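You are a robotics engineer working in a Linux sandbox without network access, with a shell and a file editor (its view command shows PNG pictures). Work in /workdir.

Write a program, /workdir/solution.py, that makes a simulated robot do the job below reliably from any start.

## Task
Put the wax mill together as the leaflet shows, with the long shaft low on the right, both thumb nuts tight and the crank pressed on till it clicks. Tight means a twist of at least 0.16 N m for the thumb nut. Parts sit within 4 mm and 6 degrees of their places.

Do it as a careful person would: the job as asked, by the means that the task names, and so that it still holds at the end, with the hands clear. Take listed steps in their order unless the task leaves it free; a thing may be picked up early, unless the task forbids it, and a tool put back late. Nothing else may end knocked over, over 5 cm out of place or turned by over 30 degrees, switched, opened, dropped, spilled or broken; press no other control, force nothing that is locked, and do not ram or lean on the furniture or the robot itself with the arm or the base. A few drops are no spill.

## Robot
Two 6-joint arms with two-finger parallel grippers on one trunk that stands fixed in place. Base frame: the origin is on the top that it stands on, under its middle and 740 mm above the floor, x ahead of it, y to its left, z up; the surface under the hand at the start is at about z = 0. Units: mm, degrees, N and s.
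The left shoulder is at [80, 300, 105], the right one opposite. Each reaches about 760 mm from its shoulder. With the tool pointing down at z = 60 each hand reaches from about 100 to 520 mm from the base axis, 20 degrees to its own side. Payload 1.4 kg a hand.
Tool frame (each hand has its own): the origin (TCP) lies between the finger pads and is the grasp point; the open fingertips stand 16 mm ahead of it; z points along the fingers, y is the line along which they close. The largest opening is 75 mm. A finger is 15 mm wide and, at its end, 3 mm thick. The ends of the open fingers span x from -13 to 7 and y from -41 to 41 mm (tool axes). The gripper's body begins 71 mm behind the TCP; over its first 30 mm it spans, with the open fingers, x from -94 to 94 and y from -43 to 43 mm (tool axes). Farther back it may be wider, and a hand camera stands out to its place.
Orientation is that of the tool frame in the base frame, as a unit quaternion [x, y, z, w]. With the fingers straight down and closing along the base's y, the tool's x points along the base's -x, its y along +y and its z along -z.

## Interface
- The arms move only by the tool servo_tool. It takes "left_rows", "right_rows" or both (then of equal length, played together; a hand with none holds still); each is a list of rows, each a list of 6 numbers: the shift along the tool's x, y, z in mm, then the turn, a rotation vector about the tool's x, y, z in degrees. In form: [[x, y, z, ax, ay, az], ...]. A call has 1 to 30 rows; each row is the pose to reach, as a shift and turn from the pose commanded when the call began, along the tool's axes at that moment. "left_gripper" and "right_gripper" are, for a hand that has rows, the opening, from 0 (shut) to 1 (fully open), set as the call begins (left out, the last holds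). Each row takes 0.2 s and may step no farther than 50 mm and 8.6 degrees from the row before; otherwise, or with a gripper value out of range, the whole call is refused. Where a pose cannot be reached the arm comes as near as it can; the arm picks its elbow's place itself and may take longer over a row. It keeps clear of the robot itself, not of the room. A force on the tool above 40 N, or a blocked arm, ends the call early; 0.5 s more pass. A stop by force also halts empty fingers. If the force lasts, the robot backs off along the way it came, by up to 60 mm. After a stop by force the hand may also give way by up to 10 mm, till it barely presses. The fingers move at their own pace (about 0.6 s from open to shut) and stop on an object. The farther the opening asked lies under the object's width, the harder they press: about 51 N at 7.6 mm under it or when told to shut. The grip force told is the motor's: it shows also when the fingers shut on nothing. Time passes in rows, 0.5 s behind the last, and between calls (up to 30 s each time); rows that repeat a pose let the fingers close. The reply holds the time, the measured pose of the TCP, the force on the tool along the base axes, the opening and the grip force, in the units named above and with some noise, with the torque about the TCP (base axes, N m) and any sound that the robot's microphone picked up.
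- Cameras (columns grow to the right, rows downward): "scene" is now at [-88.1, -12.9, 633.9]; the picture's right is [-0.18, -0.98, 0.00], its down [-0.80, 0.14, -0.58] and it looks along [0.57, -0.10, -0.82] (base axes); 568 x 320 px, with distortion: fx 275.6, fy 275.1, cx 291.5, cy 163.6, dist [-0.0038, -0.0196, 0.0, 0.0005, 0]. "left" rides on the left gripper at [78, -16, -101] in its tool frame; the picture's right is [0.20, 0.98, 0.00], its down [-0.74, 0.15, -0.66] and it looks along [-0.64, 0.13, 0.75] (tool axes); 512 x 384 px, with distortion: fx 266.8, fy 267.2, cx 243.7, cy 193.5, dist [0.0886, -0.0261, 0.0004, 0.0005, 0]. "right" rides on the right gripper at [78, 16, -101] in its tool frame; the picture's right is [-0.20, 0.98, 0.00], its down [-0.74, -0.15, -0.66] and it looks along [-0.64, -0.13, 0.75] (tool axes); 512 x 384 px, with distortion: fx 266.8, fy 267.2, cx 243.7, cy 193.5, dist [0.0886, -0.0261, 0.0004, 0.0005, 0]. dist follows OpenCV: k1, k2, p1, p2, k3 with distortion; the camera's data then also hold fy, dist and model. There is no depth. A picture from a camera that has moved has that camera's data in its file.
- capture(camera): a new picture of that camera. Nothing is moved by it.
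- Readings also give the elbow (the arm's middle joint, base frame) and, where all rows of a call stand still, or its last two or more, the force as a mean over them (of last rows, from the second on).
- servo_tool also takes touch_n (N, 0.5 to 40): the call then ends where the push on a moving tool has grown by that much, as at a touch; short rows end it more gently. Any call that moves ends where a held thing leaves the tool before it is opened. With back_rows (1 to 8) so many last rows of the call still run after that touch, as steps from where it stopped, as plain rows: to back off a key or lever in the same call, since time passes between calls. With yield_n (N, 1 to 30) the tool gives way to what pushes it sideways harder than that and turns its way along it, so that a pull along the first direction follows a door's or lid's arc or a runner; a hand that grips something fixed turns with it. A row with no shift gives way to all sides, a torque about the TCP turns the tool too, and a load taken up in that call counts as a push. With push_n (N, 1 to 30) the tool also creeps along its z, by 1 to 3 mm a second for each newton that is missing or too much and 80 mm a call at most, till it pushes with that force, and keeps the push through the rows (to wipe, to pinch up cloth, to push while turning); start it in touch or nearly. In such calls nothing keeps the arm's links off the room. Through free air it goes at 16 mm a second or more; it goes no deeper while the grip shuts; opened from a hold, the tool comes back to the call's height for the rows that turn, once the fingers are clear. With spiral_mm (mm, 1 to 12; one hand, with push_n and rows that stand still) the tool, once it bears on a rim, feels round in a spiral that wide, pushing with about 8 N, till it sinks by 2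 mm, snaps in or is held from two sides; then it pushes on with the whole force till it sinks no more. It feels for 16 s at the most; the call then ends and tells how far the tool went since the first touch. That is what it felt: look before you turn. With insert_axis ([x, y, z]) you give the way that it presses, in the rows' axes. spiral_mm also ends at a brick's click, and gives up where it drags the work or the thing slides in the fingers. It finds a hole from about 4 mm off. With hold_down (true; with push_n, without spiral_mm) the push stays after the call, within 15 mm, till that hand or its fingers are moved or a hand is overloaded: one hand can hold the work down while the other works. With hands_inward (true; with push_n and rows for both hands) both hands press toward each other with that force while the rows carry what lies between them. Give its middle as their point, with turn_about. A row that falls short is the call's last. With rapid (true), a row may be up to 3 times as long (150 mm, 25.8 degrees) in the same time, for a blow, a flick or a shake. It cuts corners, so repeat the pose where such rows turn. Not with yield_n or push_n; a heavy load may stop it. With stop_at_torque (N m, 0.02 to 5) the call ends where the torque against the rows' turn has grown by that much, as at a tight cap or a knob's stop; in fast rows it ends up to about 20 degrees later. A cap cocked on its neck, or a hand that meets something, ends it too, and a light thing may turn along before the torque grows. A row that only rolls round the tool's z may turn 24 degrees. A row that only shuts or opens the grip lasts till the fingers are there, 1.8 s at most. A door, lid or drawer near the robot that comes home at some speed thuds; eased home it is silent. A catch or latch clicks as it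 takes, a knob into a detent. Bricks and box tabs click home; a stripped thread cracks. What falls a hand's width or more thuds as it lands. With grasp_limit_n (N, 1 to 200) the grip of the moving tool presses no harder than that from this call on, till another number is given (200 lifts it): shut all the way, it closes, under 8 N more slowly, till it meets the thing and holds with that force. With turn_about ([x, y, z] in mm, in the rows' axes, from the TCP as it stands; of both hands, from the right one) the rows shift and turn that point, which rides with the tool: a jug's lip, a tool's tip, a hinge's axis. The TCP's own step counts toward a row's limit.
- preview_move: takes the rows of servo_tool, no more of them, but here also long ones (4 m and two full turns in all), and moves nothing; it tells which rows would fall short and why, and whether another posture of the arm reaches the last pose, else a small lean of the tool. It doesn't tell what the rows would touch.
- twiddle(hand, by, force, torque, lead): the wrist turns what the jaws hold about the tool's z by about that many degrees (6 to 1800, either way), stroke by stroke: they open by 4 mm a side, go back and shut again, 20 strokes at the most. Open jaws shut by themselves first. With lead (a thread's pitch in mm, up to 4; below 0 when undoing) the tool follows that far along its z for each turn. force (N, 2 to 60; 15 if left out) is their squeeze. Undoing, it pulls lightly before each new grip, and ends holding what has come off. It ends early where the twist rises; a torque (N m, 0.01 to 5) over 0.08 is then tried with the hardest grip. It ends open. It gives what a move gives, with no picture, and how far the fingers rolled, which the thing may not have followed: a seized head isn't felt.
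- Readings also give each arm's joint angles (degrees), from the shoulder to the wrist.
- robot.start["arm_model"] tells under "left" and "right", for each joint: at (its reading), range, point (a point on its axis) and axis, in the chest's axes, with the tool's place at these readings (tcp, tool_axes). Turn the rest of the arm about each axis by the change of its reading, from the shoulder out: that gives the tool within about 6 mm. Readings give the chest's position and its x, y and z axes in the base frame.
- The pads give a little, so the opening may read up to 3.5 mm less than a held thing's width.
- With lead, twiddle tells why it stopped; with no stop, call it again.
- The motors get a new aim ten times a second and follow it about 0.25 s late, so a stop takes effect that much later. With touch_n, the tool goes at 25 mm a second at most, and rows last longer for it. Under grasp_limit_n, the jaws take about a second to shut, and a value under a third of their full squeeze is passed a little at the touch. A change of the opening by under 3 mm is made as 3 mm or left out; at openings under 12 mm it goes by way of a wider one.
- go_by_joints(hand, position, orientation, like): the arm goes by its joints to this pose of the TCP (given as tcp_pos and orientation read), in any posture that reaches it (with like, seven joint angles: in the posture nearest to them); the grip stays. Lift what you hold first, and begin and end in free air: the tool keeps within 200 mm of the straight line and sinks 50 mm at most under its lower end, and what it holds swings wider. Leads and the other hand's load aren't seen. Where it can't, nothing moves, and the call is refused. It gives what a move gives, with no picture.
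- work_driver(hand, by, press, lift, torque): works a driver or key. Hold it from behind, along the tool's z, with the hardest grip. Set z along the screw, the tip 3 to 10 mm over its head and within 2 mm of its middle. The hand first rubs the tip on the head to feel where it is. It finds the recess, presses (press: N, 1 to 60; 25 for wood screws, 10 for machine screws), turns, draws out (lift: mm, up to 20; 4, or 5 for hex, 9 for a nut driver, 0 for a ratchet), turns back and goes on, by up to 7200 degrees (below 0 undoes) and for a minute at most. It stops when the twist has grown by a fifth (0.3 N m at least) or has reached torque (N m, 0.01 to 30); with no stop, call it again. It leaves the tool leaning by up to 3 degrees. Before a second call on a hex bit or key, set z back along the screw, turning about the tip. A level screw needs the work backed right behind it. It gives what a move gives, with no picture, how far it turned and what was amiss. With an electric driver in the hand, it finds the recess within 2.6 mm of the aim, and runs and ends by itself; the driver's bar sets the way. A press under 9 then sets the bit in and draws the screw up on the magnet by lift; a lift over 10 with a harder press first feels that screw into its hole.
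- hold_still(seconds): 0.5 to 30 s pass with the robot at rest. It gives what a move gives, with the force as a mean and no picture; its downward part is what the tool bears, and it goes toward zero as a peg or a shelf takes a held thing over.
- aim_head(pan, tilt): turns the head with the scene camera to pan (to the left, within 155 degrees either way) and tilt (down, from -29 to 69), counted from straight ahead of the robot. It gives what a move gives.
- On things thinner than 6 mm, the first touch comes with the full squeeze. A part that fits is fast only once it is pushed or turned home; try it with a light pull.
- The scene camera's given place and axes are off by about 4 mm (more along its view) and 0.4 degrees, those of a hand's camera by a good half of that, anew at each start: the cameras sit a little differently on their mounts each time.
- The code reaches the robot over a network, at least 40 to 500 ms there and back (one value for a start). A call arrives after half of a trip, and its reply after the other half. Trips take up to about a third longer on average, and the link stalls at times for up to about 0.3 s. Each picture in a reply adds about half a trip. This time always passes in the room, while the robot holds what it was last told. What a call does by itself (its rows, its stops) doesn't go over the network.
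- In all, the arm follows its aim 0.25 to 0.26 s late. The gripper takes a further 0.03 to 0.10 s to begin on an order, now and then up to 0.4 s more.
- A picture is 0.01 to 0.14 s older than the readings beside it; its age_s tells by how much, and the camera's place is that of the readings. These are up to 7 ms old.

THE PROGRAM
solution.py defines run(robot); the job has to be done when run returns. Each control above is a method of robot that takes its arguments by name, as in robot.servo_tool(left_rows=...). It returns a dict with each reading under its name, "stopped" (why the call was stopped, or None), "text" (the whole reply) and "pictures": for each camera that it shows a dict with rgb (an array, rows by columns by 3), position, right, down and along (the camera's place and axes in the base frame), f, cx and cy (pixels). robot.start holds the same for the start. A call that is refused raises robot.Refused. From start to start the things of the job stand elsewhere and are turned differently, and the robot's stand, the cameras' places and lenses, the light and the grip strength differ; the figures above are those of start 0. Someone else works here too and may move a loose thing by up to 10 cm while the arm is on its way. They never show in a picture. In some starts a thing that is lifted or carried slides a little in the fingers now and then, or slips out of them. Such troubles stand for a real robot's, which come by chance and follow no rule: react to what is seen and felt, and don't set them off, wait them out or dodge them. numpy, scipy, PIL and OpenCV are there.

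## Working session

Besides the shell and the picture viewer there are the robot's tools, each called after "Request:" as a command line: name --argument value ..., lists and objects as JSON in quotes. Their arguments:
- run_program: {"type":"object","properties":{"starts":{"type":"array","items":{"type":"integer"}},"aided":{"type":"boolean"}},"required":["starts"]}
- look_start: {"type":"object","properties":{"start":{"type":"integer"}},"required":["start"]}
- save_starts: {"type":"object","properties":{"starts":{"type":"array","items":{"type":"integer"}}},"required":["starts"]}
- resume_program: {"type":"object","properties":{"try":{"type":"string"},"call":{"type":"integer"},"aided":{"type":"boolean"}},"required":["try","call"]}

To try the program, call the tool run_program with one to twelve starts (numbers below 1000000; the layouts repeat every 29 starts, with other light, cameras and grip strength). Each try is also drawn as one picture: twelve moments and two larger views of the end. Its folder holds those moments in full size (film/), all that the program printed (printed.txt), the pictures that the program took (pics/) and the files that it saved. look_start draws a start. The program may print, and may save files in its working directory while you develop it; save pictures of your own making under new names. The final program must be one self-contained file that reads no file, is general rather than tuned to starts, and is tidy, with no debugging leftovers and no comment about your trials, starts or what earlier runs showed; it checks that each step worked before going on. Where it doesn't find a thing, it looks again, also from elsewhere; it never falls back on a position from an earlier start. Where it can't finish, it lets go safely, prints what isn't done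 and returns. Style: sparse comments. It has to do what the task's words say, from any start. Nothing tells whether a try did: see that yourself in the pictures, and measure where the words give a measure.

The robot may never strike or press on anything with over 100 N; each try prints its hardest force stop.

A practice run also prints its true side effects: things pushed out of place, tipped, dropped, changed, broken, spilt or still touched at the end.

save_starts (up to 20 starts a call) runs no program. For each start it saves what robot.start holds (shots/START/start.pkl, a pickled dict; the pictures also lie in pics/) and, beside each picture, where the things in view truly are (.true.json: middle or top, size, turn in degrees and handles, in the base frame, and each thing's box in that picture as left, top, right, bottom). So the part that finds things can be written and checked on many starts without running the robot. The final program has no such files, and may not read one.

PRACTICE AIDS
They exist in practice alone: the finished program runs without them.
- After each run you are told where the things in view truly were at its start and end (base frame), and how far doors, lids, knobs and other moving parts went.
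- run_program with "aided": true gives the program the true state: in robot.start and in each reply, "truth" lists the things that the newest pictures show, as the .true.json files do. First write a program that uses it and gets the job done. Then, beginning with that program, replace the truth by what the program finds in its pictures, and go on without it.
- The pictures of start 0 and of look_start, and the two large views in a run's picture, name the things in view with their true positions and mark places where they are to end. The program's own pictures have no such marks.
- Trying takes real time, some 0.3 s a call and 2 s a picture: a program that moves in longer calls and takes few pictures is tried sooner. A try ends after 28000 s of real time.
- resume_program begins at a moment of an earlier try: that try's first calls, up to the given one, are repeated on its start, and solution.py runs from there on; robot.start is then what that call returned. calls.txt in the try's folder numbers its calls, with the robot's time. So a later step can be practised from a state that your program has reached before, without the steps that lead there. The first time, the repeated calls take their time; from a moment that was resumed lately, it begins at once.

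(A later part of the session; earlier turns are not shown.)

View /workdir/tmp/a.png

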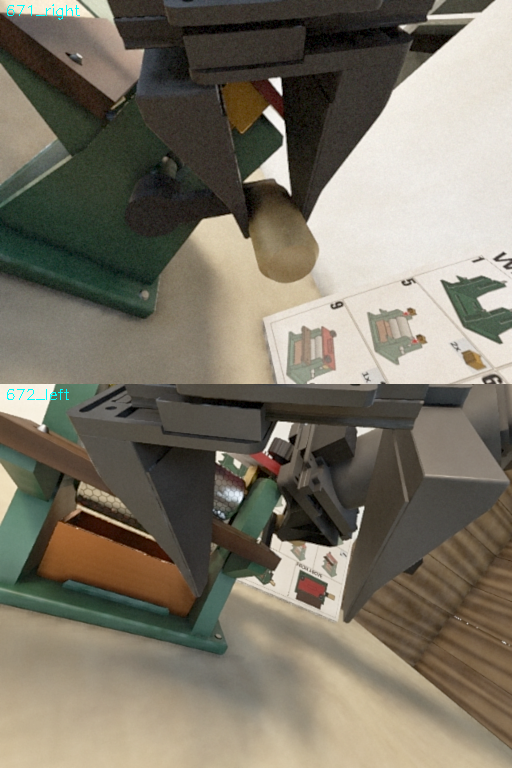

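```bash
cd /workdir && for r in runs/01[6-9]_*; do echo "== $r"; grep -h "plan crank.*final\|did not click\|wound" $r/log.txt | awk '/plan/{p=$0;next}{print p " => " $3,$4,$5,$6,$7,$8}' | sed 's/plan crank right w 26//' | cut -c1-130; grep -h "heard.*\(click\|snap\)" $r/calls.log | cut -c1-120; done 2>/dev/null | head -70
```

```text
== runs/016_start13
142 226.1 servo_tool right_rows=3 | [406.5, -175.1, 118.3] F[3.2, -15.9, 3.9] M[0.48, 0.24, 0.92] o24.7 g52 heard: snap
== runs/017_start18
== runs/018_start0
== runs/018_start6
[521 879s]  pad [ 57.7 -42.3   1. ] z [-0.01, 0.33, -0.94] final c4.7 => TROUBLE the crank did not click
[567 932s]  pad [ 57.7 -50.3   1.3] z [-0.0, 0.34, -0.94] final c3.3 => TROUBLE the crank did not click
[635 1007s]  pad [ 57.7 -44.    2.4] z [0.01, 0.57, -0.82] final c4.0 => TROUBLE the crank did not click
[706 1095s]  pad [ 57.6 -50.8   1.4] z [0.01, 0.34, -0.94] final c4.7 => TROUBLE the crank did not click
[754 1150s]  pad [ 57.6 -50.2   1.1] z [0.01, 0.34, -0.94] final c4.7 => TROUBLE the crank did not click
[812 1215s]  pad [ 57.6 -50.8   0.6] z [-0.0, 0.34, -0.94] final c3.3 => TROUBLE the crank did not click
[875 1286s]  pad [ 57.6 -41.4   2.4] z [0.01, 0.71, -0.71] final c3.0 => wound 89 -> -2  
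913 1323.0 servo_tool right_rows=3 | [356.4, -235.8, 96.7] F[2.2, -17.4, 11.3] M[0.35, 0.36, 0.67] o24.6 g58 heard: snap
== runs/019_start0
[652 1444s]  pad [ 57.9 -42.8   0.3] z [0.0, 0.43, -0.91] final c4.7 => TROUBLE the crank did not click
[733 1596s]  pad [ 57.9 -51.6   0.7] z [0.01, 0.42, -0.91] final c3.3 => TROUBLE the crank did not click
[808 1726s]  pad [ 57.8 -42.    1.5] z [-0.0, 0.64, -0.76] final c4.0 => wound 118 -> 118  
864 1819.7 servo_tool right_rows=3 | [397.6, -186.9, 112.1] F[-1.7, -25.4, 4.4] M[1.15, 0.21, 1.92] o25.5 g51 heard: sna
== runs/019_start1
== runs/019_start12
== runs/019_start17
== runs/019_start19
== runs/019_start2
[578 1184s]  pad [ 57.8 -44.1  -0.6] z [-0.01, 0.42, -0.91] final c4.7 => TROUBLE the crank did not click
[665 1326s]  pad [ 57.8 -51.3  -1.2] z [0.0, 0.42, -0.91] final c3.3 => TROUBLE the crank did not click
[740 1459s]  pad [ 57.7 -43.5   1.9] z [0.01, 0.65, -0.76] final c2.7 => wound 77 -> 1  
787 1535.8 servo_tool right_rows=3 | [404.5, -83.9, 88.2] F[-0.9, -19.9, 8.5] M[0.38, 0.41, 0.86] o24.8 g54 heard: snap
== runs/019_start3
[664 1576s]  pad [ 57.8 -42.8   0.5] z [0.01, 0.41, -0.91] final c4.7 => TROUBLE the crank did not click
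[736 1693s]  pad [ 57.8 -42.8   1.4] z [0.0, 0.42, -0.91] final c4.7 => TROUBLE the crank did not click
[814 1814s]  pad [ 57.8 -42.1   1. ] z [0.0, 0.42, -0.91] final c4.7 => TROUBLE the crank did not click
[910 1957s]  pad [ 57.8 -42.    1.3] z [0.0, 0.42, -0.91] final c3.3 => TROUBLE the crank did not click
[985 2067s]  pad [ 57.8 -42.1   2.2] z [0.01, 0.64, -0.77] final c4.0 => TROUBLE the crank did not click
== runs/019_start4
[541 1060s]  pad [ 58.  -50.    0.9] z [0.0, 0.33, -0.94] final c5.0 => TROUBLE the crank did not click
[604 1157s]  pad [ 58.1 -44.    0.3] z [0.0, 0.42, -0.91] final c3.3 => TROUBLE the crank did not click
[670 1267s]  pad [ 58.  -42.    1.2] z [0.01, 0.5, -0.86] final c3.3 => TROUBLE the crank did not click
[752 1418s]  pad [ 57.9 -50.2   0.7] z [0.01, 0.5, -0.87] final c4.3 => TROUBLE the crank did not click
[821 1536s]  pad [ 57.9 -41.9   1.3] z [0.0, 0.71, -0.7] final c5.0 => wound 149 -> 3  
883 1630.8 servo_tool right_rows=3 | [372.3, -180.9, 144.9] F[-3.6, -20.7, 6.9] M[-0.83, 0.47, 0.59] o26.0 g51 heard: sn
== runs/019_start5
[569 1366s]  pad [ 57.9 -41.8  -0.7] z [0.0, 0.41, -0.91] final c4.7 => TROUBLE the crank did not click
[644 1526s]  pad [ 58.  -42.2   1.6] z [0.01, 0.42, -0.91] final c4.7 => TROUBLE the crank did not click
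== runs/019_start7
[633 1421s]  pad [ 57.7 -41.9  -0.7] z [-0.0, 0.42, -0.91] final c5.0 => TROUBLE the crank did not click
[699 1557s]  pad [ 57.8 -42.6  -0.1] z [0.0, 0.42, -0.91] final c5.0 => TROUBLE the crank did not click
[765 1687s]  pad [ 57.8 -42.    0.8] z [0.0, 0.43, -0.9] final c4.7 => TROUBLE the crank did not click
[840 1832s]  pad [ 57.8 -42.3   0.5] z [0.0, 0.42, -0.91] final c4.7 => TROUBLE the crank did not click
[915 1966s]  pad [ 57.8 -42.7   0.6] z [0.0, 0.42, -0.91] final c3.3 => TROUBLE the crank did not click
== runs/019_start8
== runs/019_start9
[600 1130s]  pad [ 58.1 -41.2   1.5] z [0.0, 0.42, -0.91] final c4.7 => TROUBLE the crank did not click
[678 1239s]  pad [ 58.  -50.2   0.9] z [0.0, 0.43, -0.9] final c3.3 => TROUBLE the crank did not click
[755 1361s]  pad [ 58.  -42.8   2.2] z [-0.0, 0.65, -0.76] final c4.0 => TROUBLE the crank did not click
[858 1551s]  pad [ 57.6 -42.7  -0.3] z [0.0, 0.34, 0.94] final c2.3 => wound -72 -> -72  
911 1624.4 servo_tool right_rows=3 | [289.2, -180.5, 80.0] F[2.7, -14.0, -3.2] M[0.23, 0.25, -0.55] o24.4 g55 heard: sna
```

```bash
cd /workdir; ls; ls src; wc -l src/*; cat build.sh; ls tries 2>/dev/null | tail -30
```

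```text
build.sh
dev
pics
py
runs
shots
solution.py
src
start0
tmp
__pycache__
a_geom.py
b_shape.py
c_parts.py
d_vision.py
e_arm.py
f_world.py
g_motion.py
h_plan.py
i_find.py
j_hands.py
k_job.py
      0 src/__pycache__
    101 src/a_geom.py
    105 src/b_shape.py
    148 src/c_parts.py
    205 src/d_vision.py
     53 src/e_arm.py
    234 src/f_world.py
    236 src/g_motion.py
    329 src/h_plan.py
    264 src/i_find.py
    204 src/j_hands.py
    388 src/k_job.py
   2267 total
#!/bin/bash
# builds the single file; with "dev" installs the harness stub instead
cd /workdir
if [ "$1" = dev ]; then
printf "import sys; sys.path[:0]=['/workdir/dev']\nfrom harness import *\ndef run(robot): main(robot)\n" > solution.py
else
python3 - <<'P'
import glob,re
t=''.join(re.sub(r'^from [a-k]_\w+ import \*\n','',open(f).read()) for f in sorted(glob.glob('src/[a-k]_*.py')))
open('tmp/built.py','w').write(t)
P
[ "$1" = only ] || cp tmp/built.py solution.py
python3 -m pyflakes tmp/built.py 2>/dev/null; wc -l tmp/built.py; awk 'length>125{print FILENAME": "FNR}' tmp/built.py
fiwc: src/__pycache__: Is a directory
```

```bash
cd /workdir; cat src/a_geom.py src/b_shape.py src/c_parts.py src/e_arm.py
```

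```text
"""Assembles the wax mill with two arms, guided by model edges fitted to the camera pictures."""
import contextlib
import dataclasses
import functools
import itertools

import cv2
import numpy as np
from scipy import ndimage
from scipy.spatial import ConvexHull
from scipy.spatial.transform import Rotation

HANDS = ("left", "right")
EX, EY, EZ = np.eye(3)
inv, norm = np.linalg.inv, np.linalg.norm


# ---------------------------------------------------------------- geometry

def skew(v):
    return np.array([[0, -v[2], v[1]], [v[2], 0, -v[0]], [-v[1], v[0], 0.0]])


def rot(v):
    """Rotation matrix of a rotation vector in degrees."""
    v = np.radians(v)
    a = np.sqrt(v @ v)
    if a < 1e-12:
        return np.eye(3)
    k = skew(v / a)
    return np.eye(3) + np.sin(a) * k + (1 - np.cos(a)) * k @ k


def rotvec(R):
    return np.degrees(cv2.Rodrigues(np.ascontiguousarray(R[:3, :3]))[0].ravel())


def pose(p=(0, 0, 0), R=None):
    T = np.eye(4)
    T[:3, 3] = p
    if R is not None:
        T[:3, :3] = R
    return T


def flat(x, y, z=0.0, yaw=0.0):
    return pose((x, y, z), rot(EZ * yaw))


def twist(d):
    return pose(d[:3], rot(np.asarray(d[3:], float)))


def untwist(T):
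    return np.r_[T[:3, 3], rotvec(T)]


def apply(T, X):
    return np.asarray(X, float) @ T[:3, :3].T + T[:3, 3]


def shifted(T, v):
    return pose(v) @ T


def turned(T, v, about):
    R = rot(np.asarray(v, float))
    return pose(about - R @ about, R) @ T


def adjoint(T):
    """Carries a small motion (mm, degrees) given in frame T over to T's parent."""
    R = T[:3, :3]
    return np.block([[R, skew(T[:3, 3]) @ R * np.pi / 180], [np.zeros((3, 3)), R]])


def spread(sigmas, T=np.eye(4)):
    A = adjoint(T)
    return A @ np.diag(np.square(sigmas, dtype=float)) @ A.T


def planar(T, shift, turn):
    """The doubt, in its own axes, of a pose that can only slide and turn on the table."""
    return spread([shift, shift, 0.1, 0.1, 0.1, turn], pose(R=T[:3, :3].T))


def yaw_of(T):
    return np.degrees(np.arctan2(T[1, 0], T[0, 0]))


def wrap(a, period=360.0):
    return (a + period / 2) % period - period / 2


def tool_axes(yaw, pitch, roll=0.0):
    """Fingers down, leaning by pitch toward the heading yaw, the camera trailing."""
    return rot(EZ * yaw) @ rot(EX * roll) @ rot(-EY * pitch) @ np.diag([-1.0, 1, -1])


def between(A, B, t):
    return pose(A[:3, 3] + t * (B[:3, 3] - A[:3, 3]), rot(t * rotvec(B @ inv(A))) @ A[:3, :3])
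from a_geom import *


# ---------------------------------------------------------------- shapes

def box(x, y, z):
    return np.array(list(itertools.product(x, y, z)), float)


def prism(outline, span, axis):
    """An outline in the two other axes, drawn out along one axis."""
    return np.array([np.insert(np.array(p, float), axis, s) for s in span for p in outline])


def lathe(profile, axis, at=(0, 0, 0), n=24):
    """Rings (radius, place on the axis) turned about an axis."""
    a = np.arange(n) * 2 * np.pi / n
    return np.vstack([prism(np.c_[r * np.cos(a), r * np.sin(a)], [s], axis) for r, s in profile]) + at


def mirrored(V, axis):
    return V * (1 - 2 * np.eye(3)[axis])


def in_box(columns, low, high):
    """The indices of the points, given as columns, that lie between two corners."""
    return np.flatnonzero(((columns > low[:, None]) & (columns < high[:, None])).all(0))


class Shape:
    """A union of convex pieces (material, corners), with drawn rings (material, corners, normal)."""

    def __init__(self, pieces, rings=()):
        self.pieces = pieces
        planes, first, material, group, edges, corners = [], [], [], [], [], []
        for name, V in pieces:
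            hull = ConvexHull(V)
            eq = hull.equations
            same = np.abs((eq[:, None] - eq[None]) * [30, 30, 30, 1]).max(2) < 0.02
            keep, face = np.unique(same.argmax(1), return_inverse=True)
            n0, v0 = len(planes), len(corners)
            smooth = np.arange(len(keep))
            for i, (tri, near) in enumerate(zip(hull.simplices, hull.neighbors)):
                for k, j in enumerate(near):
                    if face[i] < face[j]:
                        sharp = eq[i, :3] @ eq[j, :3] < 0.94
                        edges.append((*(np.delete(tri, k) + v0), face[i] + n0, face[j] + n0, sharp))
                        if not sharp:
                            smooth[smooth == smooth[face[j]]] = smooth[face[i]]
            first.append(n0)
            planes += list(eq[keep])
            group += list(smooth + n0)
            material += [name] * len(keep)
            corners += list(V)
        self.solid = len(planes)
        for name, V, n in rings:
            v0, f = len(corners), len(planes)
            edges += [(v0 + k, v0 + (k + 1) % len(V), f, f, 2) for k in range(len(V))]
            planes.append(np.r_[n, -np.dot(n, V[0])])
            material.append(name)
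            corners += list(V)
        self.planes, self.first, self.group = np.array(planes), np.array(first), np.array(group)
        self.material, self.edges, self.corners = np.array(material), np.array(edges, int), np.array(corners)
        self.low, self.high = self.corners.min(0), self.corners.max(0)
        self.spans = list(zip(first, first[1:] + [self.solid]))
        self.boxes = np.array([[V.min(0), V.max(0)] for _, V in pieces])

    def cast(self, origin, D):
        """Distance along each ray to the first face that it meets, and that face."""
        depth, face = np.full(len(D), np.inf), np.full(len(D), -1)
        D = np.where(np.abs(D) < 1e-9, 1e-9, D)
        for (a, b), bounds in zip(self.spans, self.boxes):
            t = (bounds - origin)[:, None] / D
            rays = np.flatnonzero(t.min(0).max(1) <= t.max(0).min(1))
            if not len(rays):
                continue
            P = self.planes[a:b]
            slope = D[rays] @ P[:, :3].T
            t = -(P[:, :3] @ origin + P[:, 3]) / np.where(slope == 0, 1e-12, slope)
            entry = np.where(slope < 0, t, -np.inf)
            t0 = entry.max(1)
            hit = (t0 < np.where(slope >= 0, t, np.inf).min(1)) & (t0 > 0) & (t0 < depth[rays])
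            depth[rays[hit]], face[rays[hit]] = t0[hit], a + entry[hit].argmax(1)
        return depth, face

    def distance(self, X, within=40.0):
        """A lower bound of each point's distance from the shape, negative inside it."""
        d, X = np.full(len(X), float(within)), np.ascontiguousarray(X.T)
        for (a, b), (low, high) in zip(self.spans, self.boxes):
            close = in_box(X, low - within, high + within)
            if len(close):
                P = self.planes[a:b]
                d[close] = np.minimum(d[close], (P[:, :3] @ X[:, close] + P[:, 3:]).max(0))
        return d

    def skin(self, step):
        """Points spread over the surface."""
        X = []
        for _, V in self.pieces:
            for a, b, c in V[ConvexHull(V).simplices]:
                n = int(max(norm(b - a), norm(c - a), norm(c - b)) / step * 1.5) + 1
                X += [a + (b - a) * i / n + (c - a) * j / n for i in range(n + 1) for j in range(n + 1 - i)]
        X = np.array(X)
        X = X[np.argsort(-norm(X - X.mean(0), axis=1))]
        return X[np.unique(np.round(X / step), axis=0, return_index=True)[1]]
from b_shape import *


# ---------------------------------------------------------------- the parts, in the mill's axes (x away, y left)

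CHEEK_Y, STUD_X, PIN_X = 71.0, 24.0, -67.0
BASE_TOP, SLOT_FOOT, BRACKET_TOP, CHEEK_TOP, STUD_TOP = 12.0, 82.0, 102.0, 165.0, 187.5
SHAFT_Z, BLOCK_Z, BRIDGE_Z, NUT_Z, SHOULDER_Y, HANDLE_X = 90.0, 142.0, 172.0, 180.0, -93.5, 57.7


def ring(radius, axis, at):
    return lathe([(radius, 0)], axis, at, 16)


def make_frame():
    prong = np.vstack([box((8.35, 40), (62, 80), (SLOT_FOOT, CHEEK_TOP - 4.5)), box((11.4, 37), (65, 77), [CHEEK_TOP])])
    side = [prism([(-52, BASE_TOP), (52, BASE_TOP), (40, SLOT_FOOT), (-40, SLOT_FOOT)], (62, 80), 1),
            prong, mirrored(prong, 0),
            prism([(-40, BRACKET_TOP), (-88, BRACKET_TOP), (-88, 95), (-40, 70)], (64, 78), 1)]
    rib = prism([(29.6, BASE_TOP), (36, BASE_TOP), (36, 19.5), (34, 19.5)], (-40, 40), 1)
    base = np.vstack([box((-59.3, 59.3), (-99.3, 99.3), (1.2, 10.3)), box((-57.8, 57.8), (-97.8, 97.8), (0, 11.8))])
    pieces = [("green", V) for V in [base, rib, mirrored(rib, 0), *side, *(mirrored(V, 1) for V in side)]]
    for s in (1, -1):
        pieces += [("steel", lathe([(3.8, CHEEK_TOP), (3.8, STUD_TOP)], 2, (s * STUD_X, s * CHEEK_Y, 0))),
                   ("steel", lathe([(3, BRACKET_TOP), (3, 113), (1.2, 117)], 2, (PIN_X, s * CHEEK_Y, 0)))]
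    return Shape(pieces)


def make_cradle():
    wall = [box((-70, 70), (63.6, 77.6), (3, 22))]
    wall += [box(x, (63.6, 77.6), (22, 36)) for x in ((-70, -54), (-36, 36), (54, 70))]
    return Shape([("wood", V) for V in [box((-69, 69), (-83.4, 83.4), (0, 3)), *wall, *(mirrored(V, 1) for V in wall)]])


def make_roller(long):
    pieces = [[(21.3, -56), (22, -55.3), (22, 55.3), (21.3, 56)], [(13, 56), (13, 59)], [(13, -56), (13, -59)],
              [(8, 59), (8, 81)], [(8, -59), (8, -81 - 12.5 * long)]]
    if long:
        pieces.append([(6, -93.5), (6, -106.5), (4.2, -109.5)])
    return Shape([("steel", lathe(p, 1)) for p in pieces])


def make_trough():
    side, end = box((26, 28.8), (-57.7, 57.7), (0, 46)), box((-26, 26), (54.9, 57.7), (0, 46))
    floor = box((-26, 26), (-54.9, 54.9), (0, 4))
    return Shape([("copper", V) for V in (side, mirrored(side, 0), end, mirrored(end, 1), floor)])


def make_block():
    flange = box((-12.75, 12.75), (9.65, 13.3), (6.1, 29.7))
    core = np.vstack([box((-8.1, 8.1), (-9.65, 9.65), (2.8, 29.7)), box((-5.7, 5.7), (-9.65, 9.65), [0])])
    return Shape([("brass", V) for V in (flange, mirrored(flange, 1), core)])


def make_bridge():
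    grip = np.vstack([box((-6.5, 6.5), (-29, 29), (7.8, 25.5)), box((-4.3, 4.3), (-26.8, 26.8), [27.7])])
    return Shape([("red", box((-34.8, 34.8), (-85.8, 85.8), (0, 7.8))), ("red", grip)],
                 [("red", ring(4.7, 2, (s * STUD_X, s * CHEEK_Y, 7.8)), EZ) for s in (1, -1)])


def make_board():
    return Shape([("brown", box((-23.85, 23.85), (-83.9, 83.9), (0, 11.7)))],
                 [("brown", ring(3.4, 2, (0, s * CHEEK_Y, 11.7)), EZ) for s in (1, -1)])


def make_nut():
    return Shape([("iron", lathe([(14.8, 5), (14.8, 17)], 2)), ("iron", lathe([(8.6, 0), (8.6, 5)], 2))],
                 [("iron", ring(4.2, 2, (0, 0, 17)), EZ), ("iron", ring(4.2, 2, (0, 0, 0)), -EZ)])


def make_crank():
    """Its origin is the mouth of the socket; the arm lies along x."""
    grip = lathe([(9.7, -24.8), (13, -31), (13, -70), (10.1, -74.8)], 1, (HANDLE_X, 0, 0))
    return Shape([("iron", lathe([(13, -24), (13, 0)], 1)), ("iron", box((10, 65), (-24, -18), (-7.7, 7.7))),
                  ("wood", grip)], [("iron", ring(7.6, 1, (0, 0, 0)), EY)])


def make_fingers(opening):
    layers = [box((7, -3.5), (0, 2.2), [15]), box((7, -29), (1.4, 6.6), [-13]), box((7, -64), (3.2, 23), [-47.5]),
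              box((7, -96), (3.6, 25), (-54, -69))]
    return [("finger", (np.vstack(pair) + EY * opening / 2) * [1, s, 1])
            for s in (1, -1) for pair in zip(layers, layers[1:])]


def plain(*pieces):
    return Shape([("robot", V) for V in pieces])


def make_hand(side):
    camera = box((-14, 14), (-14, 14), (-14, 14)) @ (rot(-EZ * side * 11.5) @ rot(-EY * 41)).T + (92.5, -side * 19, -118)
    stalk = np.r_[box([-20], (side * 2, -side * 18), (-135, -115)), box([86], (-side * 9, -side * 27), (-133, -113))]
    return plain(PALM.corners, lathe([(31, -96), (31, -195)], 2, (-44, 0, 0), 8), stalk, camera)


SHAPES = dict(frame=make_frame(), cradle=make_cradle(), trough=make_trough(), long=make_roller(True),
              short=make_roller(False), block=make_block(), bridge=make_bridge(), board=make_board(), nut=make_nut(),
              crank=make_crank(), leaflet=Shape([("paper", prism([(-96, 0), (42, 265), (96, 0)], (-210, 210), 1))]))
IN_CRADLE = dict(long=pose((-45, 0, 30)), short=pose((45, 0, 30)))
SHAPES["rack"] = Shape(SHAPES["cradle"].pieces + [(name, apply(T, V)) for kind, T in IN_CRADLE.items()
                                                  for name, V in SHAPES[kind].pieces])
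CRANK_ARM = Shape(SHAPES["crank"].pieces[:2])
FINGERS = [Shape(make_fingers(0)[:3]), Shape(make_fingers(0)[3:])]
OPEN_FINGERS = Shape([make_fingers(75)[k] for k in (0, 1, 3, 4)])
SHAPES["tips"] = OPEN_FINGERS
PALM = plain(box((-92, 7), (-41, 41), (-96, -68)))
HAND = {hand: make_hand(side) for hand, side in zip(HANDS, (1, -1))}
LINKS = [plain(box((-36, 36), (-36, 36), (-30, 200)), box((-45, 45), (-54, 54), (190, 305))),
         plain(prism([(-35, -30), (35, -30), (33, 280), (-33, 280), (-85, 0)], (-38, 38), 1)),
         plain(box((-48, 40), (-36, 36), (0, 105)), lathe([(34, -98), (34, -30)], 0, (0, 0, 74), 10))]
ARM_FOOT = plain(box((-38, 38), (-102, 102), (0, 5)), lathe([(39, 0), (39, 60), (48, 75), (48, 140)], 2, n=12))
# The room that the robot itself keeps free round an arm's foot.
FOOT_ZONE = plain(np.vstack([lathe([(26, 0), (26, 34), (22.5, 47), (13, 56.5), (1, 60)], 2, at, 12)
                             for at in box((-17, 17), (-93, 93), [0])]), lathe([(60, 0), (60, 180)], 2, n=12))
HEAD_POLE = plain(lathe([(58, 0), (58, 30)], 2, n=10),
                  np.r_[box((-40, 40), (-40, 40), [30]), box((-190, -115), (-30, 30), [520])])


def fingers(opening):
    return [(FINGERS[0], pose((0, opening / 2, 0))), (FINGERS[1], pose((0, -opening / 2, 0)))]


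# The sides that a part may lie on, as its axis that then points up, the proper one first.
SIDES = dict(block=(EZ, EX, EY, -EZ), nut=(EZ, EX, -EZ), trough=(EZ, EY, EX, -EZ), crank=(EZ, -EZ))
ROUND = dict(long=EY, short=EY, nut=EZ)


def middle(kind):
    return (SHAPES[kind].low + SHAPES[kind].high) / 2


def lowest(kind, T):
    return apply(T, SHAPES[kind].corners)[:, 2].min()


def lying(kind, up=EZ):
    """The pose of a part that lies with one axis up and its middle over the origin."""
    axis = np.cross(up, EZ) + 1e-9 * EX
    T = pose(R=rot(axis / norm(axis) * np.degrees(np.arccos(up[2]))))
    return shifted(T, -np.r_[apply(T, middle(kind))[:2], lowest(kind, T)])


def on_table(kind, T):
    """The nearest pose in which a part rests on the table."""
    up, axis = T[2, :3], ROUND.get(kind, np.zeros(3))
    side = up * (1 - axis) if axis.any() and abs(up @ axis) < 0.7 else up * (np.abs(up) == np.abs(up).max())
    for _ in range(3):
        T = turned(T, np.degrees(np.cross(T[:3, :3] @ side / norm(side), EZ)), T[:3, 3])
    return shifted(T, -EZ * lowest(kind, T))
from d_vision import *


# ---------------------------------------------------------------- arm geometry

UPPER_ARM, FOREARM, ELBOW_BEND, WRIST_LINK = 264.0, 252.3, 13.76, 74.1
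SHOULDER = np.array([20.0, 105.0])
TCP_OFFSET = np.array([44.2, 0, 166.2])
JOINT_LOW, JOINT_HIGH = np.array([[-146, -88, 2, -88, -88, -118], [146, 118, 175, 88, 88, 118]])


def spins(axis, angles):
    """Poses turned about one of the axes by each of the angles."""
    a = np.radians(angles)
    i, j = (axis + 1) % 3, (axis + 2) % 3
    T = np.tile(np.eye(4), np.shape(a) + (1, 1))
    T[..., i, i] = T[..., j, j] = np.cos(a)
    T[..., j, i], T[..., i, j] = np.sin(a), -np.sin(a)
    return T


def forward(base, q):
    """The poses of upper arm, forearm, wrist and tool."""
    tilt = np.cumsum(q[..., 1:4], -1) - [0, ELBOW_BEND, 0]
    links = spins(2, q[..., :1]) @ spins(1, tilt)
    tool = links[..., 2, :, :] @ spins(0, q[..., 4]) @ spins(2, q[..., 5])
    pan = np.radians(q[..., 0])
    at = np.stack([base[0] + SHOULDER[0] * np.cos(pan), base[1] + SHOULDER[0] * np.sin(pan), SHOULDER[1] + 0 * pan], -1)
    for k, length in enumerate((UPPER_ARM, FOREARM, WRIST_LINK)):
        links[..., k, :3, 3] = at
        at = at + length * links[..., k, :3, 2]
    tool[..., :3, 3] = at + tool[..., :3, :3] @ TCP_OFFSET
    return tool, links


def backward(base, T):
    """Joint angles of tool poses, and the room in degrees that is left to the nearest limit."""
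    x, y, z = np.moveaxis(T[..., :3, 3] - T[..., :3, :3] @ TCP_OFFSET - [*base, 0], -1, 0)
    pan = np.arctan2(y, x)
    c, s = np.cos(pan)[..., None], np.sin(pan)[..., None]
    out, across = c * T[..., 0, :3] + s * T[..., 1, :3], c * T[..., 1, :3] - s * T[..., 0, :3]
    tilt = np.arctan2(out[..., 2], T[..., 2, 2]) % (2 * np.pi)
    radius = np.hypot(x, y)
    r, z = radius - WRIST_LINK * np.sin(tilt) - SHOULDER[0], z - WRIST_LINK * np.cos(tilt) - SHOULDER[1]
    cosine = (r * r + z * z - UPPER_ARM ** 2 - FOREARM ** 2) / (2 * UPPER_ARM * FOREARM)
    bend = np.arccos(np.clip(cosine, -1, 1))
    lift = np.arctan2(r, z) - np.arctan2(FOREARM * np.sin(bend), UPPER_ARM + FOREARM * np.cos(bend))
    q = np.degrees(np.stack([pan, lift, bend, tilt - lift - bend, -np.arcsin(np.clip(across[..., 2], -1, 1)),
                             np.arctan2(across[..., 0], across[..., 1])], -1))
    q += np.array([0, 0, ELBOW_BEND, -ELBOW_BEND, 0, 0])
    room = np.minimum(q - JOINT_LOW, JOINT_HIGH - q).min(-1)
    unusual = np.minimum(np.minimum(np.degrees(bend) - 20, (radius - 60) / 3), 76 - np.abs(q[..., 4]))
    return q, np.minimum(room, unusual)
```

```bash
cd /workdir; cat src/f_world.py src/g_motion.py
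```

```text
from e_arm import *


# ---------------------------------------------------------------- what is known of arms and things

# Errors of an arm: six joint offsets, the give of three joints, what is left at the tool, the camera's mount.
OFFSETS, GIVE, REST, MOUNT = slice(0, 6), slice(6, 9), slice(9, 15), slice(15, 21)
REST_SIGMA = np.array([1.2, 1.2, 1.2, 0.3, 0.3, 0.3])
ARM_SIGMA = np.r_[[1.6] * 6, [0.12] * 3, REST_SIGMA, [2.0] * 3, [0.3] * 3]
HEAD_SIGMA = np.r_[[0] * 15, 3, 3, 6, [0.4] * 3]
COUNT = dict(frame=1, trough=1, bridge=1, board=1, cradle=1, crank=1, block=2, nut=2, long=1, short=1)
MASS = dict(long=0.3, short=0.3, trough=0.1, bridge=0.1, board=0.05, crank=0.1)


class Thing:
    """Its pose is in the base frame or, while it is held, in that tool's frame."""

    def __init__(self, kind, T):
        self.kind, self.shape, self.T = kind, SHAPES[kind], T
        self.hand = self.grasp = self.plan = None
        self.placed = self.fitted = self.tumbled = False
        self.refits = 0


class Arm:
    def __init__(self, hand, start):
        self.hand, self.side = hand, 1 if hand == "left" else -1
        self.base = (np.array(start["arm_model"][hand]["point"][0]) + start["chest position"])[:2]
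        self.errors, self.load, self.watching = np.zeros(21), None, False
        self.way_out, self.shunned = [], []
        self.errors[GIVE] = 0.12
        self.parked = np.array([15.0 * self.side, -30, 90, 70, 0, 0])
        self.take_readings(start)
        self.aim = self.read
        self.mount = inv(self.read) @ View(start["pictures"][hand]).pose

    def take_readings(self, reply):
        R = Rotation.from_quat(reply[self.hand + "_orientation"]).as_matrix()
        self.read, self.opening = pose(reply[self.hand + "_tcp_pos"], R), reply[self.hand + "_opening"]
        self.force, self.torque = (np.array(reply[self.hand + k]) for k in ("_force", "_wrist_torque"))
        self.squeeze = reply[self.hand + "_gripper_force"]

    def offsets(self, q):
        """True less read joint angles; the pitch joints give under the weight that they carry."""
        tool, links = forward(self.base, q)
        out = np.array([*rot(EZ * q[0])[:2, 0], 0])
        r = np.r_[links[:, :3, 3] @ out, apply(tool, [(-44.2, 0, -166.2), (-44, 0, -100), (0, 0, 0)]) @ out]
        at = np.r_[(r[:3] + r[1:4]) / 2, r[3:]]
        mass = np.array([1.2, 1.0, 0.4, 0.4, 0.7, MASS.get(self.load.kind, 0) if self.load else 0])
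        torque = [mass[k:] @ (at[k:] - r[k]) * 9.81e-3 for k in range(3)]
        return self.errors[OFFSETS] + np.r_[0, self.errors[GIVE] * torque, 0, 0]

    def true(self, read=None):
        q = backward(self.base, self.read if read is None else read)[0]
        return forward(self.base, q + self.offsets(q))[0] @ twist(self.errors[REST])

    def as_read(self, T):
        q = backward(self.base, T @ inv(twist(self.errors[REST])))[0]
        return forward(self.base, q - self.offsets(q - self.offsets(q)))[0]

    def camera(self, given):
        return self.true(given @ inv(self.mount)) @ self.lens()

    def lens(self):
        return self.mount @ twist(self.errors[MOUNT])

    def joints(self):
        return backward(self.base, self.true())[0]

    def bodies(self, q=None):
        tool, links = forward(self.base, self.joints() if q is None else q)
        hand = [(HAND[self.hand], tool)] + [(shape, tool @ T) for shape, T in fingers(self.opening)]
        return hand + list(zip(LINKS, links))


class Head:
    hand = "scene"

    def __init__(self):
        self.errors = np.zeros(21)

    def camera(self, given):
        return given @ twist(self.errors[MOUNT])


class World:
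    """A Kalman filter over the errors of arms and cameras and the poses of the things."""

    def __init__(self, start):
        self.arms, self.head = [Arm(hand, start) for hand in HANDS], Head()
        self.things, self.slots, self.cov, self.white = [], {}, np.zeros((0, 0)), {}
        self.last_seen, self.fallen = {}, set()
        for arm in self.arms:
            self.assume(arm, np.diag(ARM_SIGMA ** 2))
        self.assume(self.head, np.diag(HEAD_SIGMA ** 2))
        self.fixtures = [(ARM_FOOT, flat(*arm.base)) for arm in self.arms] + [(HEAD_POLE, np.eye(4))]

    def assume(self, key, cov):
        if key not in self.slots:
            self.slots[key] = np.arange(len(cov)) + len(self.cov)
            self.cov = np.pad(self.cov, (0, len(cov)))
        i = self.slots[key]
        self.cov[i] = self.cov[:, i] = 0
        self.cov[np.ix_(i, i)] = cov

    def loosen(self, key, cov, part=slice(None)):
        i = self.slots[key][part]
        self.cov[np.ix_(i, i)] += cov

    def state(self):
        return self.cov.copy(), {key: (key.T if isinstance(key, Thing) else key.errors).copy() for key in self.slots}

    def restore(self, state):
        self.cov = state[0].copy()
        for key, value in state[1].items():
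            setattr(key, "T" if isinstance(key, Thing) else "errors", value.copy())

    def travelled(self, arm, way):
        keep, i = np.exp(-way / 200), self.slots[arm][REST]
        arm.errors[REST] *= keep
        self.cov[i] *= keep
        self.cov[:, i] *= keep
        self.loosen(arm, np.diag(REST_SIGMA ** 2) * (1 - keep ** 2), REST)

    def lay(self, thing, T, shift, turn):
        """Takes the thing to lie on the table, within so many mm and degrees."""
        thing.T, thing.hand = T, None
        self.assume(thing, planar(T, shift, turn))
        if thing not in self.things:
            self.things.append(thing)

    def attach(self, thing, T, sigmas):
        """Takes the thing to sit in the mill, so that it shares the doubt of the frame's pose."""
        thing.T, thing.hand = T, None
        self.assume(thing, spread(sigmas))
        i, j, A = self.slots[thing], self.slots[self.frame], adjoint(inv(T) @ self.frame.T)
        self.cov[i] += A @ self.cov[j]
        self.cov[:, i] += self.cov[:, j] @ A.T

    def upset(self, thing):
        """Notes that a thing may have come to lie on another side."""
        thing.tumbled = True
        self.fallen.add(thing.kind)

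    def forget(self, thing):
        self.things.remove(thing)
        self.last_seen[thing.kind] = self.place(thing)[:3, 3]
        if thing.hand:
            thing.hand.load = None
            self.upset(thing)

    def of_kind(self, *kinds):
        return [t for t in self.things if t.kind in kinds]

    def missing(self):
        return [kind for kind, count in COUNT.items() if len(self.of_kind(kind)) < count]

    @property
    def frame(self):
        return self.of_kind("frame")[0]

    @staticmethod
    def place(thing):
        return thing.T if thing.hand is None else thing.hand.true() @ thing.T

    def shot(self, eye, picture):
        """A picture, with its colours set against the table's."""
        view = View(picture)
        view.eye = eye
        uv = np.stack(np.meshgrid(*(np.arange(3, n, 6) for n in view.size)), -1).reshape(-1, 2)
        X = self.table_points(view, uv)
        bare = (X[:, 0] > -100) & (X[:, 0] < 700) & (np.abs(X[:, 1]) < 600)
        bare &= view.mask(self.in_view(view))[uv[:, 1], uv[:, 0]] == 0
        tint = view.tint[uv[bare, 1], uv[bare, 0]]
        if len(tint) > 400:
            self.white[eye] = np.median(tint[tint[:, 2] > np.percentile(tint[:, 2], 30)], 0)
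        view.tint -= self.white.get(eye, 0)
        return view

    @staticmethod
    def table_points(view, uv, height=0.0):
        C = view.eye.camera(view.pose)
        D = view.rays(uv) @ C[:3, :3].T
        return C[:3, 3] + D * (height - C[2, 3]) / np.minimum(D[:, 2:], -1e-3)

    def seen_from(self, view, thing):
        if thing.hand is view.eye:
            return inv(view.eye.lens()) @ thing.T
        return inv(view.eye.camera(view.pose)) @ self.place(thing)

    def in_view(self, view, but=None):
        """Everything that may hide something, in the camera's frame."""
        eye, C = view.eye, inv(view.eye.camera(view.pose))
        robot = self.fixtures + [body for arm in self.arms if arm is not eye for body in arm.bodies()]
        bodies = [(t.shape, self.seen_from(view, t)) for t in self.things if t is not but]
        bodies += [(shape, C @ T) for shape, T in robot]
        if eye is not self.head:
            bodies += [(shape, inv(eye.lens()) @ T) for shape, T in fingers(eye.opening) + [(PALM, np.eye(4))]]
        return [(shape, T) for shape, T in bodies if view.may_show(shape, T)]

    def match(self, view, thing, others=None):
        """Fits a thing to a picture without taking the result over."""
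        T, G = self.seen_from(view, thing), np.zeros((6, len(self.cov)))
        if not view.may_show(thing.shape, T):
            return dict(d=np.zeros(6), share=0.0, length=0.0)
        for source in {view.eye, thing.hand or view.eye}:
            for k, i in enumerate(self.slots[source]):
                if self.cov[i, i] > 0:
                    source.errors[k] += 0.02
                    G[:, i] = untwist(inv(T) @ self.seen_from(view, thing)) * 50
                    source.errors[k] -= 0.02
        G[:, self.slots[thing]] = np.eye(6)
        before = G @ self.cov @ G.T + np.diag([0.2, 0.2, 0.2, 0.05, 0.05, 0.05]) ** 2
        others = self.in_view(view, thing) if others is None else others
        d, after, share, length = view.fit(thing.shape, T, before, others)
        return dict(G=G, before=before, after=after, d=d, share=share, length=length)

    def accept(self, m):
        gain = self.cov @ m["G"].T @ inv(m["before"])
        self.cov -= gain @ (m["before"] - m["after"]) @ gain.T
        change = gain @ m["d"]
        for key, i in self.slots.items():
            if isinstance(key, Thing):
                key.T = key.T @ twist(change[i])
            else:
                key.errors += change[i]

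    def observe(self, view, thing, least=0.33):
        """Takes over what the picture shows of a thing; the less that is, the better it has to fit."""
        m = self.match(view, thing)
        there = (m["share"] - least) * m["length"] > 30
        if there:
            self.accept(m)
        return there
from f_world import *


# ---------------------------------------------------------------- moving the arms

class Trouble(Exception):
    """A step did not go as it should."""


@functools.cache
def skin(shape, step):
    return shape.skin(step)


def hand_points(arm, opening, fine=True):
    """Points on the hand, each with the room that it needs: in fine work more, the farther it is from the tips."""
    X = [apply(T, skin(shape, 6 if fine else 18)) for shape, T in fingers(opening)]
    X = np.vstack(X + [skin(HAND[arm.hand], 10 if fine else 24)])
    return X, 1 + fine * np.clip((15 - X[:, 2]) / 45, 0, 2)


def clearance(arm, q, points, bodies, within=25.0):
    """How many times the room that hand and forearm need is free, for each posture."""
    tool, links = forward(arm.base, q)
    parts = [(tool, points[0]), (links[:, 1], skin(LINKS[1], 35)), (links[:, 2], skin(LINKS[2], 30))]
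    X = np.concatenate([T[:, :3, :3] @ P.T + T[:, :3, 3:] for T, P in parts], 2)
    columns = np.hstack(X)
    d, low, high = np.minimum(columns[2], within), columns.min(1), columns.max(1)
    for shape, T in bodies:
        corners = T[:3, :3] @ shape.corners.T + T[:3, 3:]
        first, last = corners.min(1) - within, corners.max(1) + within
        if (first < high).all() and (last > low).all() and len(near := in_box(columns, first, last)):
            d[near] = np.minimum(d[near], shape.distance((columns[:, near].T - T[:3, 3]) @ T[:3, :3], within))
    d, n = d.reshape(len(q), -1), len(points[0])
    own = links[:, 0, :3, :3].swapaxes(1, 2) @ (X[:, :, :n:4] - links[:, 0, :3, 3:])
    own = LINKS[0].distance(np.hstack(own).T, within + 10).reshape(len(q), -1).min(1) - 10
    return np.minimum((d[:, :n] / points[1]).min(1), np.minimum(d[:, n:].min(1) - 2, own) / points[1].max())


def cheapest(costs, count):
    """The indices of the least finite costs, in order."""
    order = np.argsort(costs, None)[:count]
    return zip(*np.unravel_index(order[np.isfinite(costs.ravel()[order])], costs.shape))


def lines(poses, step, turn=7.0):
    """The poses after the first, joined by straight steps."""
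    way = []
    for A, B in zip(poses, poses[1:]):
        n = int(max(norm(B[:3, 3] - A[:3, 3]) / step, norm(rotvec(B @ inv(A))) / turn) - 1e-6) + 1
        way += [between(A, B, k / n) for k in range(1, n + 1)]
    return way


def joint_lines(stops, step):
    return np.vstack([stops[:1]] + [np.linspace(a, b, int(norm((b - a) * JOINT_WORTH) / step) + 2)[1:]
                                    for a, b in zip(stops, stops[1:])])


JOINT_WORTH = np.array([7.0, 7, 6, 4.5, 4.5, 3.5])


class Mover(World):
    def __init__(self, robot):
        super().__init__(robot.start)
        self.robot, self.random, self.clicks = robot, np.random.default_rng(0), 0

    def call(self, control, **arguments):
        try:
            reply = getattr(self.robot, control)(**arguments)
        except self.robot.Refused as refusal:
            raise Trouble(str(refusal))
        self.clicks += any(sound in reply["text"].partition("heard")[2] for sound in ("click", "snap"))
        for arm in self.arms:
            before = arm.read
            arm.take_readings(reply)
            self.travelled(arm, norm(untwist(inv(before) @ arm.read) * [1, 1, 1, 4, 4, 4]))
            if arm.load and (arm.opening < max(arm.load.grasp.width - 6, 0.4) or "left the tool" in reply["text"]):
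                kind, arm.aim = arm.load.kind, arm.read
                self.forget(arm.load)
                raise Trouble(f"the {kind} slipped out of the fingers")
        return reply

    def look(self, eye):
        return self.shot(eye, self.robot.capture(camera=eye.hand)["pictures"][eye.hand])

    def other(self, arm):
        return self.arms[arm is self.arms[0]]

    def obstacles(self, arm, but=(), parked=True):
        things = [(t.shape, self.place(t)) for t in self.things if t.hand is not arm and t not in but]
        return things + self.fixtures + self.other(arm).bodies(self.other(arm).parked if parked else None)

    def zones(self, arm, tool):
        """Where the robot, going by its readings, will not let a hand come when it is near a pose."""
        T = tool @ inv(arm.as_read(tool))
        return [(FOOT_ZONE, T @ flat(*a.base)) for a in self.arms if norm(a.base - tool[:2, 3]) < 330]

    def play(self, arm, poses, opening=None, pressing=False, **options):
        """Runs the tool through true poses and returns the last reply.

        Unless the tool is pressing, its command counts as reached, so that the arm's droop is made up for."""
        if not pressing:
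            arm.aim = arm.read
        if opening is not None:
            options[arm.hand + "_gripper"] = float(np.clip(opening / 75, 0, 1))
        aims = lines([arm.aim] + [arm.as_read(T) for T in poses], 48, 8.4)
        for k in range(0, len(aims), 30):
            rows = [untwist(inv(arm.aim) @ T).tolist() for T in aims[k:k + 30]]
            reply = self.call("servo_tool", **{arm.hand + "_rows": rows}, **options)
            arm.aim = aims[k:k + 30][-1]
            if reply["stopped"] or "out of reach" in reply["text"]:
                arm.aim = arm.read
                reply["stopped"] = reply["stopped"] or "out of reach"
                break
        return reply

    def run_free(self, arm, poses, **options):
        reply = self.play(arm, poses, **options)
        if reply["stopped"]:
            raise Trouble(f"the {arm.hand} arm was stopped: {reply['stopped']}")

    def straight(self, arm, *stops, step=20.0, **options):
        self.run_free(arm, lines([arm.true(), *stops], step), **options)

    def settle(self, arm, T, within=0.7, tries=3):
        for _ in range(tries):
            if norm(untwist(inv(T) @ arm.true()) * [1, 1, 1, 1.3, 1.3, 1.3]) < within:
                break
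            self.straight(arm, T)

    def swaying_ways(self, arm, ends, wide, n=200):
        """Random ways between two postures, with their costs."""
        size = self.random.uniform(0.1, 1, (n, 1, 1)) * wide
        sway = self.random.normal(size=(n, 2, 6)) * [22, 16, 16, 22, 18, 22] + [0, -28, -8, 22, 0, 0]
        along = np.sort(self.random.uniform(-0.2, 1.2, (n, 2, 1)), 1).clip(0, 1)
        via = np.clip(ends[0] + along * (ends[1] - ends[0]) + size * sway, JOINT_LOW + 4, JOINT_HIGH - 4)
        via[::2, 1] = via[::2, 0]
        via[0] = ends[0]
        stops = np.concatenate([np.tile(ends[0], (n, 1, 1)), via, np.tile(ends[1], (n, 1, 1))], 1)
        tool = forward(arm.base, via)[0]
        cost = norm(np.diff(stops, axis=1) * JOINT_WORTH, axis=2).sum(1) + tool[..., 2, 3].max(1) * bool(arm.load)
        usable = backward(arm.base, tool)[1].min(1) > 2
        usable[0] = True
        return stops, np.where(usable, cost, np.inf)

    def low_ways(self, arm, ends, n=2500):
        """Random ways on which a held part stays level and low, so that a slip does little harm, with their costs."""
        kind, draw = arm.load.kind, self.random
        held = arm.load.T @ pose(middle(kind))
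        A, B = forward(arm.base, ends)[0] @ held
        half = B[2, 3] - lowest(kind, B @ pose(-middle(kind)))
        cruise = half + draw.choice([42, 42, 66, 66, 90, 140, 210], (n, 1))

        def ramp(p):
            xy = p[:2] + draw.uniform(-1, 1, (n, 2)) * (240 if p[2] > half + 60 else 20)
            top = np.maximum(cruise, p[2] + draw.uniform(0, 30, (n, 1)))
            return [np.tile(p, (n, 1)), np.c_[xy, top], np.c_[xy, cruise]]

        leaving, arriving = ramp(A[:3, 3]), ramp(B[:3, 3])
        bend = (leaving[2] + arriving[2]) / 2 + draw.normal(size=(n, 3)) * [170, 170, 0] * draw.uniform(0, 1, (n, 1))
        X = ndimage.zoom(np.stack([*leaving, bend, *arriving[::-1]], 1), (1, 19 / 7, 1), order=1, mode="nearest")
        steps = norm(np.diff(X, axis=1, prepend=X[:, :1]), axis=2)
        done = np.cumsum(steps, 1) / steps.sum(1, keepdims=True)
        share = np.clip(done / draw.uniform(0.5, 1, (n, 1)), 0, 1) ** draw.uniform(0.7, 2, (n, 1))
        swing = rotvec(B @ inv(A))
        swing = swing * (1 - 360 / (norm(swing) + 1e-9) * (norm(swing) > 120) * draw.integers(2, size=(n, 1, 1)))
        T = np.tile(np.eye(4), (*share.shape, 1, 1))
        R = Rotation.from_rotvec((share[..., None] * swing).reshape(-1, 3), degrees=True).as_matrix()
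        T[..., :3, :3], T[..., :3, 3] = R.reshape(*share.shape, 3, 3) @ A[:3, :3], X
        stops, room = backward(arm.base, T @ inv(held))
        risk = np.clip((X[..., 2] - half - 42) / 12, 0, 6) + np.maximum(190 - X[..., 0], 0) / 25
        risk += 6 * (np.abs(X - self.frame.T[:3, 3])[..., :2] < (90, 130)).all(-1)
        moves = np.diff(stops, axis=1)
        cost = (steps * risk).sum(1) + norm(moves * JOINT_WORTH, axis=2).sum(1) / 2
        usable = (room.min(1) > min(3, room[0, [0, -1]].min() - 0.5)) & (np.abs(moves).max((1, 2)) < 50)
        return stops, np.where(usable, cost, np.inf)

    def route(self, arm, goal, opening):
        """Postures on a short, free way."""
        bodies = self.obstacles(arm, parked=False) + [(FOOT_ZONE, flat(*a.base)) for a in self.arms]
        X, room = hand_points(arm, opening, False)
        if arm.load:
            held = apply(arm.load.T, skin(arm.load.shape, 16))
            X, room = np.r_[X, held], np.r_[room, np.ones(len(held))]
        ends = np.array([arm.joints(), goal])
        tight = clearance(arm, ends, (X, room), bodies)

        def free(q, margin):
            away = norm((q[:, None] - ends) * JOINT_WORTH, axis=2)
            return clearance(arm, q, (X, room), bodies) > np.minimum((tight - 1.5 + away / 12).min(1), margin)

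        for margin, wide in ((11, None), (20, 0.5), (20, 1), (14, 1.6), (8, 1.2))[not arm.load:]:
            ways, costs = self.swaying_ways(arm, ends, wide) if wide else self.low_ways(arm, ends)
            ways = ways[np.argsort(costs)[:np.isfinite(costs).sum()]]
            for batch in np.split(ways, [4, *range(40, len(ways), 80)]):
                for j in sorted(range(ways.shape[1] - 2, 0, -1), key=lambda j: j % 6):
                    batch = batch[free(batch[:, j], margin)] if len(batch) else batch
                for stops in batch:
                    q = joint_lines(stops, 12)
                    if free(q[::5], margin).all() and free(q, margin).all():
                        return stops
        raise Trouble(f"no free way for the {arm.hand} arm")

    def travel(self, arm, T, opening=None):
        goal, room = backward(arm.base, T)
        arm.watching = False
        if room < 0:
            raise Trouble("a pose is out of reach")
        q = joint_lines(self.route(arm, goal, max(arm.opening, opening or 0)), 3)
        tool = forward(arm.base, q)[0]
        turn = np.degrees(norm(np.diff(tool[:, :3, :3], axis=0), axis=(1, 2)) / np.sqrt(2))
        pace = np.max([norm(np.diff(tool[:, :3, 3], axis=0), axis=1) / (22 if arm.load else 42), turn / 7.6,
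                       np.abs(np.diff(q, axis=0)).max(1) / 10], 0)
        done = np.r_[0, np.cumsum(pace + 1e-6)]
        marks = np.r_[0.35, np.linspace(1, done[-1] - 0.9, int(done[-1])), done[-1] - 0.3] if done[-1] > 3 else []
        q = np.array([np.interp([*marks, done[-1]], done, joint) for joint in q.T]).T
        self.run_free(arm, forward(arm.base, q)[0], opening=opening)

    def withdraw(self, arm):
        """Leaves a narrow place by the way that was noted for it."""
        stops, arm.way_out = arm.way_out, []
        if stops:
            self.straight(arm, *stops, step=15)

    def park(self, arm):
        if np.abs(arm.joints() - arm.parked).max() > 6:
            self.travel(arm, forward(arm.base, arm.parked)[0])

    def go(self, arm, T, opening=None):
        """Travels to a pose once the other arm is out of the way."""
        self.park(self.other(arm))
        self.travel(arm, T, opening)

    def grip(self, arm, opening, **options):
        return self.play(arm, [arm.true(arm.aim)], opening, pressing=True, **options)
```

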